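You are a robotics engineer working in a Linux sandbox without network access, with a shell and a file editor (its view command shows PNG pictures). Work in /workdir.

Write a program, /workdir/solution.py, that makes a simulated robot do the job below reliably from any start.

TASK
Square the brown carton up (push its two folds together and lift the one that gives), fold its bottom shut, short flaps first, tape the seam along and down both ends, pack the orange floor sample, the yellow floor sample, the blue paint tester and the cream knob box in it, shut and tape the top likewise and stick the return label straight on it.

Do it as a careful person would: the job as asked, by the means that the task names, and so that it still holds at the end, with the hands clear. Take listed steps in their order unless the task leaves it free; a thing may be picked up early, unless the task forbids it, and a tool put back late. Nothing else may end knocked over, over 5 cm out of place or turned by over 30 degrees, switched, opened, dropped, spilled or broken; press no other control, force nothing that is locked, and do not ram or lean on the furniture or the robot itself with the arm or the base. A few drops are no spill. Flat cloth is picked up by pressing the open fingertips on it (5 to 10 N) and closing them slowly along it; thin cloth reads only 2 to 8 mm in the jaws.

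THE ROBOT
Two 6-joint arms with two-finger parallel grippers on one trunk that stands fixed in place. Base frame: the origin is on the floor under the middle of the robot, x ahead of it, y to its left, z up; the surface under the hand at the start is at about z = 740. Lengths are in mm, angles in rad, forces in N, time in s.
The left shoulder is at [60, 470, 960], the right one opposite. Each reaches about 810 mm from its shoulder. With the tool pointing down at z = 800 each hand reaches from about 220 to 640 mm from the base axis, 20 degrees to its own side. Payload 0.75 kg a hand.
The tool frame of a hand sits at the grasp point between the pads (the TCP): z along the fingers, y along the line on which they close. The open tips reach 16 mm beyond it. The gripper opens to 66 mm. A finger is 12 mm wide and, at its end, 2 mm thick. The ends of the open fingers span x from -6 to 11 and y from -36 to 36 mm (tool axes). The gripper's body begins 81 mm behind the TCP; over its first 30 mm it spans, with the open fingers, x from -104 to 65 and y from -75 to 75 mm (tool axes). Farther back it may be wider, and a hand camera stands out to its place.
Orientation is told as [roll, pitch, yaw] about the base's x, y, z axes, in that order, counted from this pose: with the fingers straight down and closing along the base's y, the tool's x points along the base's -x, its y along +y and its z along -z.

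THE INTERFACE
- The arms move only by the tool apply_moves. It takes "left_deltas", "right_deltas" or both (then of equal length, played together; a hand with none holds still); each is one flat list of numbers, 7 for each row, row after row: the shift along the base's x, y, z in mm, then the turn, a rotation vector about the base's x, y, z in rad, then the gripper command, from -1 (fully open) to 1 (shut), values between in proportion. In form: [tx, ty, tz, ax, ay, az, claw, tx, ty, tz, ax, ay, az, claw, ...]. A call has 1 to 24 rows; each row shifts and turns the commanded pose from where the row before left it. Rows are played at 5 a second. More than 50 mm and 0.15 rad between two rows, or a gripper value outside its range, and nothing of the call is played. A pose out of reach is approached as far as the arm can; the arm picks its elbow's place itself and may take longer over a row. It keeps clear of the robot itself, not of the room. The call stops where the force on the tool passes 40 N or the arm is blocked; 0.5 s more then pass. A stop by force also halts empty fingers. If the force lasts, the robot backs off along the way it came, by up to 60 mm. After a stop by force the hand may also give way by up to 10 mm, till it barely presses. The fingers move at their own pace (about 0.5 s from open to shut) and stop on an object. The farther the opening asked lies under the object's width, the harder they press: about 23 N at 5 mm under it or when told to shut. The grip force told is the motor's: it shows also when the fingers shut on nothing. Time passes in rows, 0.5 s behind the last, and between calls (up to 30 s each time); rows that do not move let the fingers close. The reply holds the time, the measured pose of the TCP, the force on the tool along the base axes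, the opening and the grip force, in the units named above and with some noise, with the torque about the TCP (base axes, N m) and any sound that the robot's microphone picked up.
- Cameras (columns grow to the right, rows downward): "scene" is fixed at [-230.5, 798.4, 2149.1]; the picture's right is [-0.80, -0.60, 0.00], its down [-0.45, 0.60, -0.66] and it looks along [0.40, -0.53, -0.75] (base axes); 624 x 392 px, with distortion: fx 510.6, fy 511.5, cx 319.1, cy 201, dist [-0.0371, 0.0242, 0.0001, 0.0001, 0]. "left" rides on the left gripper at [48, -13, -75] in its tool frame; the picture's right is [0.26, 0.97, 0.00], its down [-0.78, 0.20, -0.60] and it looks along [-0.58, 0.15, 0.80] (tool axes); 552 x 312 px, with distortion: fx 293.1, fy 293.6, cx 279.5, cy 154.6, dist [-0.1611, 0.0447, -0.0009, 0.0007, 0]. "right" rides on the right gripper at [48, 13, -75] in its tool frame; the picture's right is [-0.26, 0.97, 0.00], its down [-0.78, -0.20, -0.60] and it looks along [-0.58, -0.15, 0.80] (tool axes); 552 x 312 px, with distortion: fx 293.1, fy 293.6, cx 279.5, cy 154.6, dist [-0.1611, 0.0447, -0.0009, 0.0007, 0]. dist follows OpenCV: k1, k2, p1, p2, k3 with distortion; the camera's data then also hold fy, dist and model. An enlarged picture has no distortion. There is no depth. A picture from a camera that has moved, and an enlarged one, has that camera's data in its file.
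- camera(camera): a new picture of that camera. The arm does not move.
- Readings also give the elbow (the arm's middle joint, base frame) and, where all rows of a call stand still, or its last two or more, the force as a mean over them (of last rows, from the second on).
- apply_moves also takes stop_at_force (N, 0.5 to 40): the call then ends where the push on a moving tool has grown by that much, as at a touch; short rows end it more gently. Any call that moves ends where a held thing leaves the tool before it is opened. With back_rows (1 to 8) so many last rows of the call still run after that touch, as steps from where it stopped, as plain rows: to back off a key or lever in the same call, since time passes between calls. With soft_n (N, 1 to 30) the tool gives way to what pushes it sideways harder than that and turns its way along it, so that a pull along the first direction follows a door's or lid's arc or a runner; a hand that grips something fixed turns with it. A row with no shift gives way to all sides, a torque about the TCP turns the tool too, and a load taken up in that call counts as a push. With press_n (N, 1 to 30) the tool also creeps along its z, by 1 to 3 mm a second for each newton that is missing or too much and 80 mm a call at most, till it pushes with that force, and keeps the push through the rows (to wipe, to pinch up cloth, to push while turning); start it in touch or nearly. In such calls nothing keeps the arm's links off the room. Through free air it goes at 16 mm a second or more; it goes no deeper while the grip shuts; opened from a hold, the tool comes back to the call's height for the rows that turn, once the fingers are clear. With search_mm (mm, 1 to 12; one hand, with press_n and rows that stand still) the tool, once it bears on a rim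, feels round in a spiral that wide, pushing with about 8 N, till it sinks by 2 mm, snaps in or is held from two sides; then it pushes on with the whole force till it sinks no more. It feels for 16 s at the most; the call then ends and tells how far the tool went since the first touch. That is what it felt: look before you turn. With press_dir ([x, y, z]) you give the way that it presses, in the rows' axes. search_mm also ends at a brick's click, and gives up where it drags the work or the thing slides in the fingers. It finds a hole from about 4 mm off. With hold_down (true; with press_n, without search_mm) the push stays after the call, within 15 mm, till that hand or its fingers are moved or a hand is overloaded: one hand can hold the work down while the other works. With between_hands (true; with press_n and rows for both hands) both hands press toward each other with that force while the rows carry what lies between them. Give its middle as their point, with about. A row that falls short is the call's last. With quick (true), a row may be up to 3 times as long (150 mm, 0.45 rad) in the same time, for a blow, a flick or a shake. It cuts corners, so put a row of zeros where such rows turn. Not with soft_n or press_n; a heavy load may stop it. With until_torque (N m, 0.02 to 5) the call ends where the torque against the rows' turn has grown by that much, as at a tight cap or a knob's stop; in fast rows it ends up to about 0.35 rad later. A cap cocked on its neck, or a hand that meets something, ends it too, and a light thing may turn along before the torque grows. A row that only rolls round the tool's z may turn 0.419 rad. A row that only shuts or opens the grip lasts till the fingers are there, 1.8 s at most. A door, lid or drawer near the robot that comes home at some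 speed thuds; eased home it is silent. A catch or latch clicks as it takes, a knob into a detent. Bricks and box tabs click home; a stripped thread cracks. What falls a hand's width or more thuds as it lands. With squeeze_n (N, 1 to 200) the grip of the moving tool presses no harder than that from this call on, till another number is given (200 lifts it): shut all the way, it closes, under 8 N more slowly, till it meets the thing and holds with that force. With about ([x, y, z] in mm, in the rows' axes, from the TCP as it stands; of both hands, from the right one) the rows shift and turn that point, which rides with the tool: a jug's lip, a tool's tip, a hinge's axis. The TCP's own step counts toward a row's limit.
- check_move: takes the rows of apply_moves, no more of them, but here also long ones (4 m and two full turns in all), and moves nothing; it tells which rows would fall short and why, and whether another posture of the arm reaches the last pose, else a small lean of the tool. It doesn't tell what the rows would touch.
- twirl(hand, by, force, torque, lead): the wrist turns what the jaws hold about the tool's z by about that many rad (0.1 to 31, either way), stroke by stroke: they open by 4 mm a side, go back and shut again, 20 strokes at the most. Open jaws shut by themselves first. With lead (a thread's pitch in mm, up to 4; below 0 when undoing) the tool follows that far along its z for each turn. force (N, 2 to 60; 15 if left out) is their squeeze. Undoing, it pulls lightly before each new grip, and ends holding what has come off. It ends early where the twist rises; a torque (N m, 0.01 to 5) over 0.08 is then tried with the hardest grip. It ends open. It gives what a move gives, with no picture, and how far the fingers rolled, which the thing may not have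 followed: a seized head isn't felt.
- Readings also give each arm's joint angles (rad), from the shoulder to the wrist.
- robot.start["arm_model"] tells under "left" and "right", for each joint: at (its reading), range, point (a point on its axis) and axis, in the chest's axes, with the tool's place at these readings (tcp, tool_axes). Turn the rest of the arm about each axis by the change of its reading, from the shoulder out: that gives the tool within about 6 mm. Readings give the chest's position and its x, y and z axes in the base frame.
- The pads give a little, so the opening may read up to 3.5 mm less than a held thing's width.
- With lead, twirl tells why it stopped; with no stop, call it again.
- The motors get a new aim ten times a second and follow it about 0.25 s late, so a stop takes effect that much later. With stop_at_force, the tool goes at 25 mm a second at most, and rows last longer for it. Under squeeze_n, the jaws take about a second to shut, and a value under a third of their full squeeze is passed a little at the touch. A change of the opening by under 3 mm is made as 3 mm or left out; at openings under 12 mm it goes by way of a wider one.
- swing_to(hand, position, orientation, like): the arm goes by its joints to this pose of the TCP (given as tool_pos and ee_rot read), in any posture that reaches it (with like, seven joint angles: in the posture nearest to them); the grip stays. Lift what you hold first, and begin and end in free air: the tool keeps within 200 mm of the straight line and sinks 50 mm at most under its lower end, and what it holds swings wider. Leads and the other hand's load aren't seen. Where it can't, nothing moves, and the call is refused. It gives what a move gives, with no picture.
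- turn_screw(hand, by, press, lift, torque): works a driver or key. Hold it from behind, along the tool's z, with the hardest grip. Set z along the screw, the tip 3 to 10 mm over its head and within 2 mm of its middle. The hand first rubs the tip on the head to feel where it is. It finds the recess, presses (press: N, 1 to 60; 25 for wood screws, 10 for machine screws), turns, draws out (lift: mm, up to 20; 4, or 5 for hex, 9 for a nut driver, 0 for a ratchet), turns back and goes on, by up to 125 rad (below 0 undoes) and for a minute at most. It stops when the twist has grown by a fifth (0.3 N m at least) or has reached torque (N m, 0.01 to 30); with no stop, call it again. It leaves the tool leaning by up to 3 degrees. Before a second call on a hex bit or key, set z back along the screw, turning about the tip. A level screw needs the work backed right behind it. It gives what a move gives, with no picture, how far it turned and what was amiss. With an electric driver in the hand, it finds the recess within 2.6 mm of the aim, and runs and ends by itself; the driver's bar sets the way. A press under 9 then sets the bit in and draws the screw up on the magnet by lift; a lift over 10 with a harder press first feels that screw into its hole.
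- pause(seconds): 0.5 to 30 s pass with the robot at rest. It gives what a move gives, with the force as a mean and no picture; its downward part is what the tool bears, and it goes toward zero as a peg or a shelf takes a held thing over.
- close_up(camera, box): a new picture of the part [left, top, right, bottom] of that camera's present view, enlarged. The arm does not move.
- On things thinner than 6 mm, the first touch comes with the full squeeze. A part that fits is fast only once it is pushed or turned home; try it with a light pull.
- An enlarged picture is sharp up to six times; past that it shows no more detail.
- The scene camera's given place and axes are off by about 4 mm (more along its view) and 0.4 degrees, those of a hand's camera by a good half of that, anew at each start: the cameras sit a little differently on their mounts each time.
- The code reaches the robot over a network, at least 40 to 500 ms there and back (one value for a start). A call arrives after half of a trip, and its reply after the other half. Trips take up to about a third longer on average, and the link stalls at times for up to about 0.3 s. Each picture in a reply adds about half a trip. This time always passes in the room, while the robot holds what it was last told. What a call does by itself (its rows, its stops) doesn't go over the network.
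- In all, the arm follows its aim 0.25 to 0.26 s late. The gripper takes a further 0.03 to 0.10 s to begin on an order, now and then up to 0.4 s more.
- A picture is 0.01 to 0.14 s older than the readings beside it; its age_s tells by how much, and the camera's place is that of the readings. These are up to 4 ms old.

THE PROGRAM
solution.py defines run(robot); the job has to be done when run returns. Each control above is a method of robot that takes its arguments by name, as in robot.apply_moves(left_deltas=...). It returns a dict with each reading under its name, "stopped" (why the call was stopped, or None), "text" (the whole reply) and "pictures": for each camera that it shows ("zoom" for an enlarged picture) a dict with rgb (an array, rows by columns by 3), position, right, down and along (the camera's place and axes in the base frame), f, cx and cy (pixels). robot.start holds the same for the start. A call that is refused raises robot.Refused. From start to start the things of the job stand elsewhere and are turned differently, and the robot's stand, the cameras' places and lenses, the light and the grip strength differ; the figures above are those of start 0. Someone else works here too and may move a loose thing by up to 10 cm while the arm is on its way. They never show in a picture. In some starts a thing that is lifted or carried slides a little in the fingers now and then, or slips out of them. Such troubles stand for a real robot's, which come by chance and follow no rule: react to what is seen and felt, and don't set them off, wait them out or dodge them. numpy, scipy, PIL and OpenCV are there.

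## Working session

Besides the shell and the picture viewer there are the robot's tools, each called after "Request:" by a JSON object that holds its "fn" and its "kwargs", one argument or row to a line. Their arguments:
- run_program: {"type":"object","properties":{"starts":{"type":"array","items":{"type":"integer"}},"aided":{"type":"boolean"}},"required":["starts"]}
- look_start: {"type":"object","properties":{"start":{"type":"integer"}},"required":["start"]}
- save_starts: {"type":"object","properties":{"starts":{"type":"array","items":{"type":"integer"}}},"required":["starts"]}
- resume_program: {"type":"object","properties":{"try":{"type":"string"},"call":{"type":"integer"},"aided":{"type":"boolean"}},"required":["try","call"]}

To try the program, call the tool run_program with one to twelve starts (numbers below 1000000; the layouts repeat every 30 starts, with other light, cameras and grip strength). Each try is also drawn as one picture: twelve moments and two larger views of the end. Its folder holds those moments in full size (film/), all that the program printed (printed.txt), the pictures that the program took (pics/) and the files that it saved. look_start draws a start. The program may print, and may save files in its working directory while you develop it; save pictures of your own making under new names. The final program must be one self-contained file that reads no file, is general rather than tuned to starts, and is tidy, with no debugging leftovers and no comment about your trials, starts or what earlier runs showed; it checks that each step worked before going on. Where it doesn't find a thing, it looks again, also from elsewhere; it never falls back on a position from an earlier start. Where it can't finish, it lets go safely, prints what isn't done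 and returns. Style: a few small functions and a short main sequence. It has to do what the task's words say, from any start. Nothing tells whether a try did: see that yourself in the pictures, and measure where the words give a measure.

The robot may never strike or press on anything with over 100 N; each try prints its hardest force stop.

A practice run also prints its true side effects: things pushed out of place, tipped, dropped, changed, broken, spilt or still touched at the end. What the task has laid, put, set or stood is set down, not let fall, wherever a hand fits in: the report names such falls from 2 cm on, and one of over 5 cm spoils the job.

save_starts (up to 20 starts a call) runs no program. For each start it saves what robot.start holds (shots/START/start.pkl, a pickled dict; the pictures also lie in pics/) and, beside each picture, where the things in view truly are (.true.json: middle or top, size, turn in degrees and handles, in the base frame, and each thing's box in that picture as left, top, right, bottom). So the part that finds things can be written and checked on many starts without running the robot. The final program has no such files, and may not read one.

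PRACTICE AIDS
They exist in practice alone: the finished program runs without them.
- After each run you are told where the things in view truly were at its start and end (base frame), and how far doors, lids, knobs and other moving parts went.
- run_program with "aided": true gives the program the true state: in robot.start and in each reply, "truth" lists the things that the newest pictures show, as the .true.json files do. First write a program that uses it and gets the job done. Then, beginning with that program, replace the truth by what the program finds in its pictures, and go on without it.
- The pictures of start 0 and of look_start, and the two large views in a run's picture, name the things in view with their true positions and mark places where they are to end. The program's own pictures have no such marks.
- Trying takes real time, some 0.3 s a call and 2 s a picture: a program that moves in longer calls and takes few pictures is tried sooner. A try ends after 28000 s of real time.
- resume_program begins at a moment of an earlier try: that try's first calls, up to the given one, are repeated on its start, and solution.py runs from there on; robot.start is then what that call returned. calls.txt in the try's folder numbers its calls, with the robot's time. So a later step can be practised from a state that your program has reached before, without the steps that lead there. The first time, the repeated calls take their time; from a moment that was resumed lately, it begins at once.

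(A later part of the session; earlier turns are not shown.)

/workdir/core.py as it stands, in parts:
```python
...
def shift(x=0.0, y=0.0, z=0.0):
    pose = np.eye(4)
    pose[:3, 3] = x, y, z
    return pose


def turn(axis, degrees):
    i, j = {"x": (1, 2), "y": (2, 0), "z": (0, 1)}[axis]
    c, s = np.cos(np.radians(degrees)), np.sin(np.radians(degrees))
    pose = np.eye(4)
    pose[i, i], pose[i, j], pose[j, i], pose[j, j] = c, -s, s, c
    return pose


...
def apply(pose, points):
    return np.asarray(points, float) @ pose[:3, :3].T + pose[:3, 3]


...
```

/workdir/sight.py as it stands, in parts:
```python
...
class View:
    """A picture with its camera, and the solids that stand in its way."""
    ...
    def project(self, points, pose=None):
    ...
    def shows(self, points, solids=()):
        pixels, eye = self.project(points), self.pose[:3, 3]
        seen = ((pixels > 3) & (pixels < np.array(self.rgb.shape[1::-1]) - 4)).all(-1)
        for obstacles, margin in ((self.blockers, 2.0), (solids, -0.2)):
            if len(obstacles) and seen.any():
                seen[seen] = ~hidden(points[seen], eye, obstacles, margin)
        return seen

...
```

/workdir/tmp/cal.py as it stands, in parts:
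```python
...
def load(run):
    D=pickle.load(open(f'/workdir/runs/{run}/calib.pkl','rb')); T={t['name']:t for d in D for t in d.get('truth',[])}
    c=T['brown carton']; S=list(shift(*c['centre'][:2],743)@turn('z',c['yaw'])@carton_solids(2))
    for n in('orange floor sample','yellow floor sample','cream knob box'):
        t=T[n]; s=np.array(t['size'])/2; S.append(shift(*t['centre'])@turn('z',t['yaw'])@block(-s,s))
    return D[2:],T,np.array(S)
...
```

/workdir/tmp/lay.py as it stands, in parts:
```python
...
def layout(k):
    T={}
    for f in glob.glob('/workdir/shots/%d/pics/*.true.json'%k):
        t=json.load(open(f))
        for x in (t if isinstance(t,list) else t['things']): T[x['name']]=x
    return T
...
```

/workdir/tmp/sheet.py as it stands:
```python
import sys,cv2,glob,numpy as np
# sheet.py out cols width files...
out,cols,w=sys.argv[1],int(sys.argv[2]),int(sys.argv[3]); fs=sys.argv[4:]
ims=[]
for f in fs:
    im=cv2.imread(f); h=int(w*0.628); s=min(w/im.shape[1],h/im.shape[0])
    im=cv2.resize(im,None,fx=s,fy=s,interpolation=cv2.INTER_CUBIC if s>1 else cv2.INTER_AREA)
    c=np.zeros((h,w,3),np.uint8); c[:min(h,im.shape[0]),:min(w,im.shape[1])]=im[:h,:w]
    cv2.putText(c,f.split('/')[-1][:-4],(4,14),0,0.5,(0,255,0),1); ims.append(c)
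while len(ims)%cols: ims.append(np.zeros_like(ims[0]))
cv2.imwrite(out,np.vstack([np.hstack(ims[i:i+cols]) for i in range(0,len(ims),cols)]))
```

View /workdir/tmp/a.png

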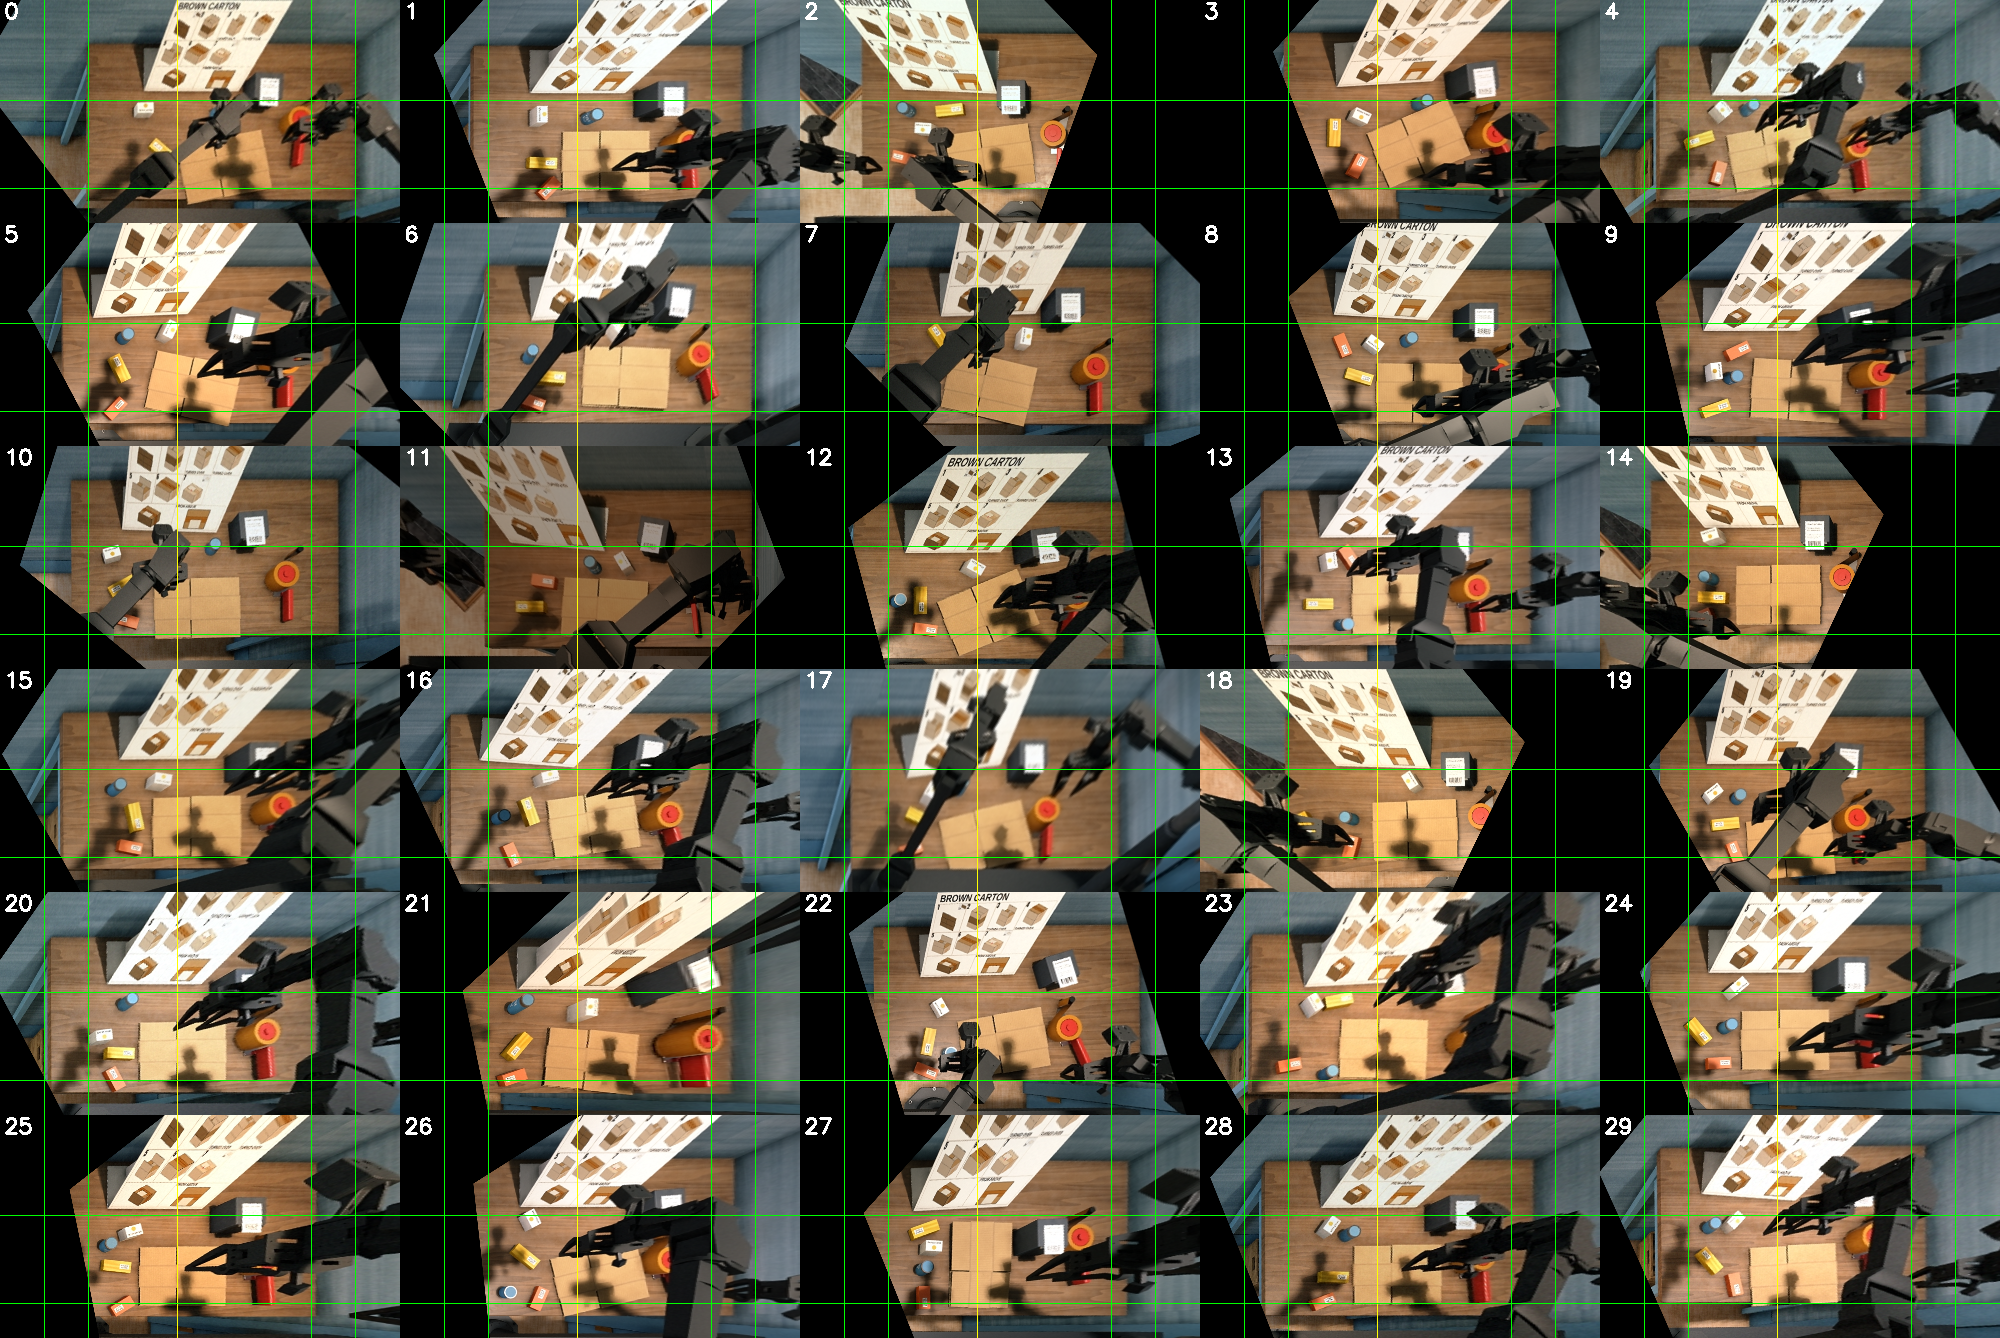

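```bash
cd /workdir
ls runs/071*/pics/*.png | tail -30 | tr '\n' ' '; echo; ls runs/061*/pics/*.png | tail -20| tr '\n' ' '; python3 - <<'E'
import sys; sys.path.insert(0,'/workdir'); sys.path.insert(0,'/workdir/tmp')
from lay import *
for k in range(30):
    T=layout(k); l=T.get('return label',{}); g=T.get('red tape gun',{}); f=T.get('label feeder',{})
    print(k,l.get('centre'),l.get('yaw'),g.get('centre'),g.get('yaw'),end=' | ' if k%2==0 else '\n')
print(layout(0)['red tape gun'],[layout(k).get('label feeder') for k in range(30) if 'label feeder' in layout(k)][:1])
E
```

```text
runs/071_start20/pics/409_scene.png runs/071_start20/pics/412_scene.png runs/071_start20/pics/417_right.png runs/071_start20/pics/419_right.png runs/071_start20/pics/422_right.png runs/071_start20/pics/424_right.png runs/071_start20/pics/428_right.png runs/071_start20/pics/433_right.png runs/071_start20/pics/436_right.png runs/071_start20/pics/438_right.png runs/071_start20/pics/440_right.png runs/071_start20/pics/442_right.png runs/071_start20/pics/444_right.png runs/071_start20/pics/446_right.png runs/071_start20/pics/457_right.png runs/071_start20/pics/459_right.png runs/071_start20/pics/460_scene.png runs/071_start20/pics/461_zoom.png 
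runs/061_start20/pics/173_right.png runs/061_start20/pics/175_right.png runs/061_start20/pics/179_right.png runs/061_start20/pics/181_right.png runs/061_start20/pics/186_right.png runs/061_start20/pics/190_right.png runs/061_start20/pics/193_right.png runs/061_start20/pics/195_right.png runs/061_start20/pics/198_right.png runs/061_start20/pics/199_left.png runs/061_start20/pics/200_scene.png runs/061_start20/pics/201_zoom.png runs/061_start20/pics/203_right.png runs/061_start20/pics/205_right.png runs/061_start20/pics/207_right.png runs/061_start20/pics/209_right.png runs/061_start20/pics/211_right.png runs/061_start20/pics/214_right.png runs/061_start20/pics/215_scene.png runs/061_start20/pics/216_zoom.png 0 [678.0, -328.0, 815.0] -93.0 [541.0, -489.0, 769.0] -7.0 | 1 [648.0, -300.0, 815.0] -90.0 [452.0, -418.0, 769.0] 5.0
2 [659.0, -178.0, 815.0] -90.0 [493.0, -359.0, 769.0] -1.0 | 3 [725.0, -348.0, 815.0] -83.0 [503.0, -452.0, 769.0] 28.0
4 [718.0, -260.0, 815.0] -86.0 [431.0, -336.0, 769.0] 8.0 | 5 [618.0, -178.0, 815.0] -104.0 None None
6 [695.0, -368.0, 815.0] -97.0 [471.0, -503.0, 769.0] 19.0 | 7 [697.0, -331.0, 815.0] -89.0 [436.0, -469.0, 769.0] 1.0
8 [664.0, -390.0, 815.0] -90.0 [435.0, -489.0, 769.0] 5.0 | 9 [642.0, -227.0, 815.0] -79.0 [426.0, -347.0, 769.0] -1.0
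10 [710.0, -297.0, 815.0] -85.0 [508.0, -455.0, 769.0] 0.0 | 11 [665.0, -362.0, 815.0] -100.0 [436.0, -507.0, 769.0] 6.0
12 [648.0, -198.0, 815.0] -83.0 [424.0, -347.0, 769.0] -13.0 | 13 [648.0, -250.0, 815.0] -90.0 [452.0, -368.0, 769.0] 5.0
14 [698.0, -200.0, 815.0] -90.0 None None | 15 [648.0, -250.0, 815.0] -90.0 [452.0, -368.0, 769.0] 5.0
16 [700.0, -206.0, 815.0] -99.0 [438.0, -338.0, 769.0] 17.0 | 17 [667.0, -182.0, 815.0] -90.0 [435.0, -264.0, 769.0] -3.0
18 [652.0, -380.0, 815.0] -89.0 None None | 19 [680.0, -251.0, 815.0] -95.0 [430.0, -321.0, 769.0] 5.0
20 [648.0, -200.0, 815.0] -90.0 [452.0, -318.0, 769.0] 5.0 | 21 [680.0, -283.0, 815.0] -66.0 [425.0, -388.0, 769.0] 6.0
22 [746.0, -324.0, 815.0] -74.0 [492.0, -382.0, 769.0] 23.0 | 23 [665.0, -200.0, 815.0] -78.0 [430.0, -359.0, 769.0] 9.0
24 [698.0, -200.0, 815.0] -90.0 [502.0, -318.0, 769.0] 5.0 | 25 [648.0, -200.0, 815.0] -90.0 None None
26 [676.0, -276.0, 815.0] -86.0 [453.0, -332.0, 769.0] 20.0 | 27 [541.0, -214.0, 815.0] -88.0 None None
28 [648.0, -250.0, 815.0] -90.0 [452.0, -368.0, 769.0] 5.0 | 29 [728.0, -267.0, 815.0] -89.0 None None
{'name': 'red tape gun', 'centre': [541.0, -489.0, 769.0], 'size': [307.0, 125.0, 58.0], 'yaw': -7.0, 'tilt': 0, 'foot_top_z': [740.0, 798.0], 'handles': [[446.0, -495.0, 769.0]]} [{'name': 'label feeder', 'centre': [567.0, -213.0, 777.0], 'size': [120.0, 118.0, 75.0], 'yaw': -88.0, 'tilt': 0, 'foot_top_z': [740.0, 815.0], 'box': [-6, 178, 29, 188]}]
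```

```bash
cd /workdir; python3 tmp/sheet.py tmp/a.png 3 640 shots/20/pics/000_right.png shots/6/pics/000_right.png shots/0/pics/000_right.png runs/071_start20/pics/{417,422,428,440,457,459}_right.png
```

```text
(no output)
```

View /workdir/tmp/a.png

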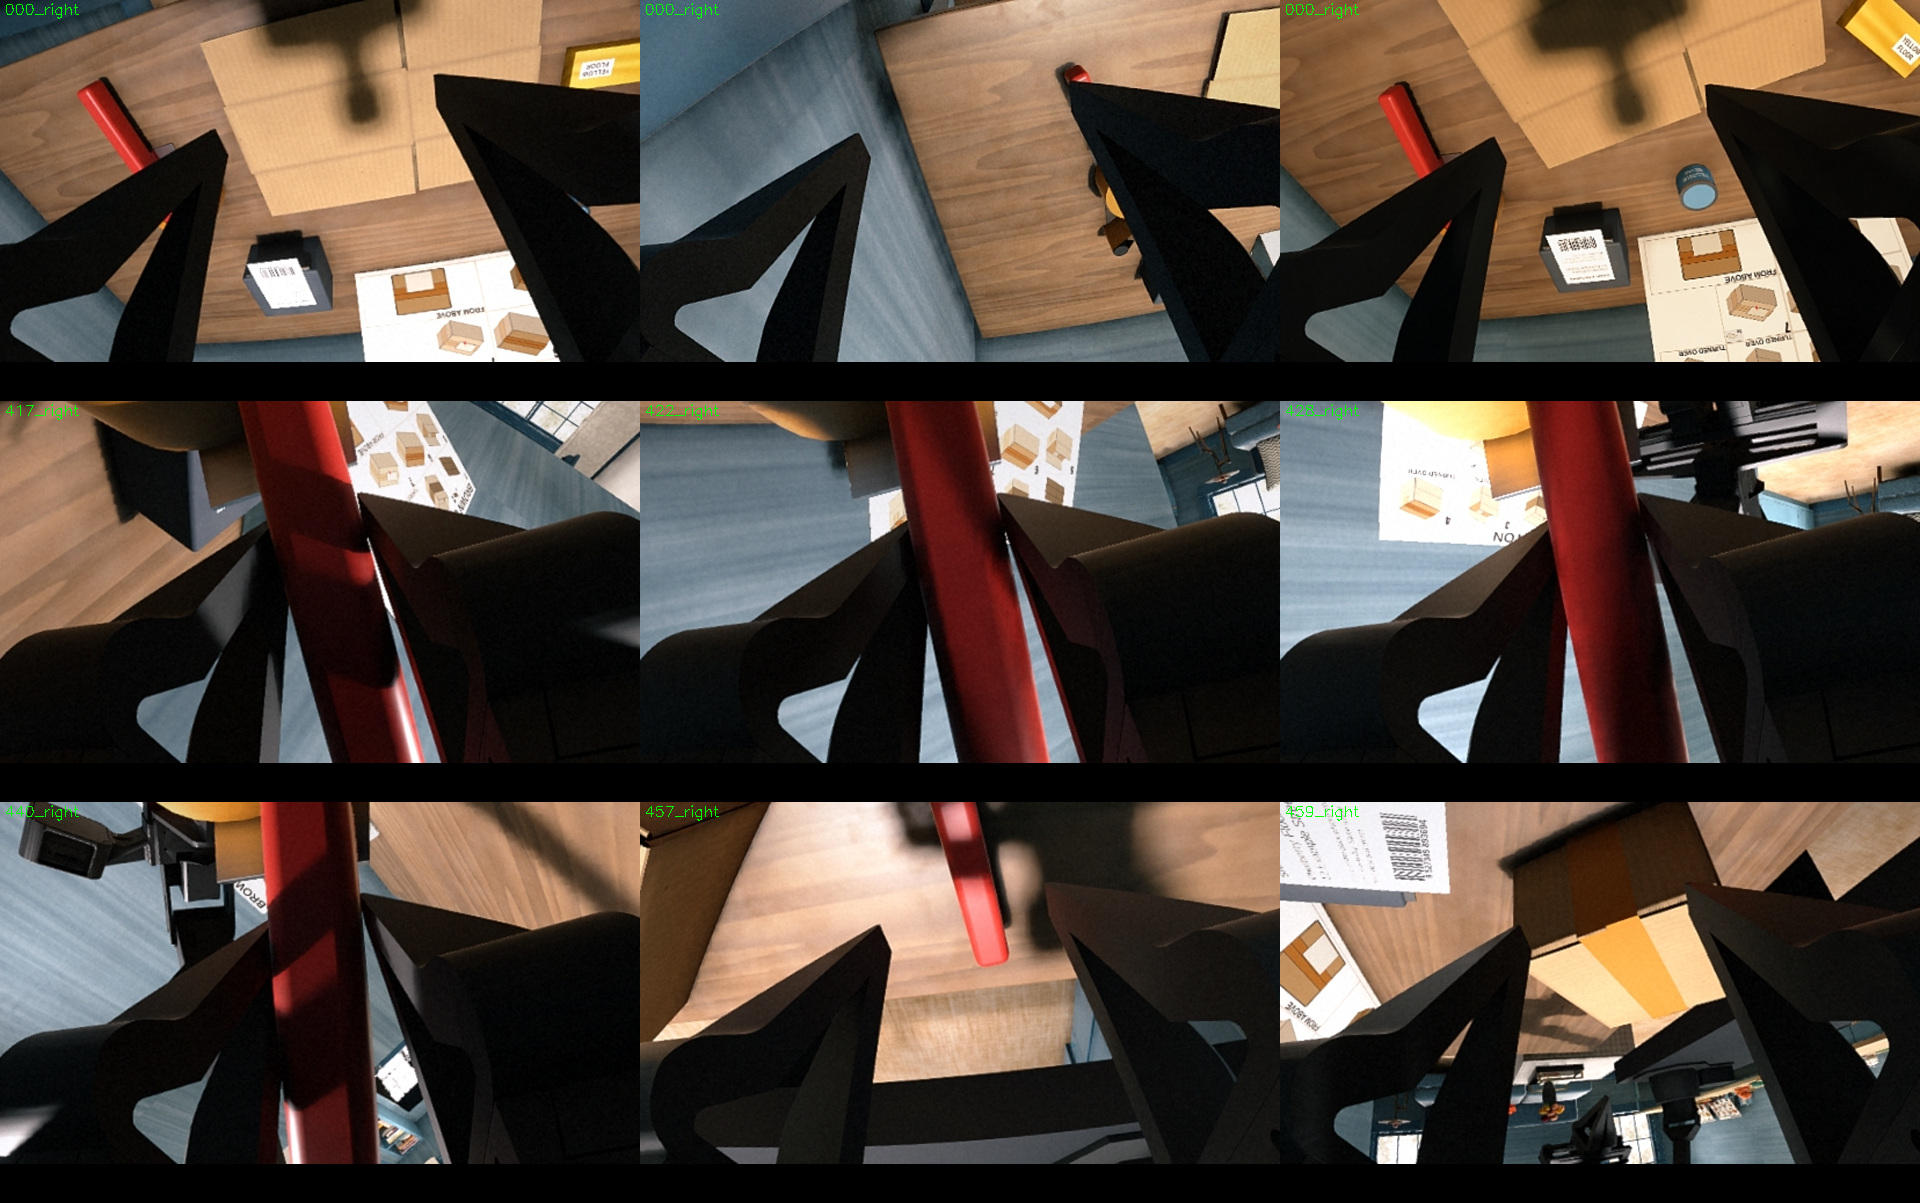

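```bash
cd /workdir; cat > tmp/col.py <<'E'
import sys; sys.path.insert(0,'/workdir')
from sight import *
import json,glob,pickle
S={}
def grid(a,b): return np.stack(np.meshgrid(np.linspace(-a,a,7),np.linspace(-b,b,5),[0]),-1).reshape(-1,3)
for k in range(30):
    s=pickle.load(open(f'shots/{k}/start.pkl','rb')); T={}
    for f in glob.glob(f'shots/{k}/pics/*.true.json'): T.update({t['name']:t for t in json.load(open(f))['things']})
    for c in('scene','left','right'):
        v=View(s['pictures'][c]); im=cv2.GaussianBlur(v.rgb.astype(np.float32),(0,0),0.8)
        def at(P):
            P=P[v.shows(P)]; u=v.project(P).round().astype(int); x=im[u[:,1],u[:,0]]; return x
        tb=at(np.stack(np.meshgrid(np.arange(320,720,10),np.arange(-500,380,10),[740]),-1).reshape(-1,3)); w=tb[(tb[:,0]>1.25*tb[:,2])&(tb[:,0]>50)]
        ref=np.median(w,0)
        def add(n,x):
            x=x[x.max(1)>0.35*ref.max()]
            if len(x)>12:
                l=np.log((x+8)/(ref+8)); f=np.column_stack([l[:,0]-l[:,1],l[:,1]-l[:,2],l[:,1]]); S.setdefault(n,[]).append((np.median(f,0),f,np.median(x,0)))
        add('table',np.array(w[::7]))
        for n,a,b,off in(('orange floor sample',35,15,0),('yellow floor sample',45,15,0),('blue paint tester',10,10,0),('cream knob box',22,12,0),('return label',25,40,0),('brown carton',90,100,0),('red tape gun',35,3,(-95,-17,-5))):
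            if n in T:
                t=T[n]; add(n,at(apply(shift(*t['centre'][:2],t['foot_top_z'][1])@turn('z',t['yaw']),grid(a,b)+off)))
        S.setdefault('ref',[]).append(ref)
ref=np.array(S.pop('ref')); print('ref',np.percentile(ref,[0,10,50,90,100],axis=0).round(), np.percentile(np.log(ref[:,:2]/ref[:,1:]),[0,10,50,90,100],axis=0).round(2))
im=np.full((700,1400,3),255,np.uint8)
col={'table':(160,160,160),'orange floor sample':(0,110,255),'yellow floor sample':(0,200,200),'blue paint tester':(255,0,0),'cream knob box':(0,160,0),'return label':(0,0,0),'brown carton':(200,0,200),'red tape gun':(0,0,200)}
for n,L in S.items():
    for m,f,x in L:
        for p in (f[::25] if n=='table' else [m]):
            cv2.circle(im,(int(300+p[0]*250),int(500-p[1]*250)),1 if n=='table' else 4,col[n],-1); cv2.circle(im,(int(1050+p[2]*250),int(500-p[1]*250)),1 if n=='table' else 4,col[n],-1)
for t in np.arange(-1,2,.5):
    cv2.line(im,(0,int(500-t*250)),(1400,int(500-t*250)),(220,220,220))
    for o in(300,1050): cv2.line(im,(int(o+t*250),0),(int(o+t*250),700),(220,220,220) if t else (100,100,100))
cv2.imwrite('tmp/a.png',im)
E
python3 tmp/col.py
```

```text
ref [[104.  67.  43.]
 [148. 107.  70.]
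 [164. 121.  82.]
 [188. 140. 100.]
 [229. 170. 127.]] [[0.24 0.25]
 [0.27 0.29]
 [0.32 0.38]
 [0.36 0.44]
 [0.43 0.51]]
```

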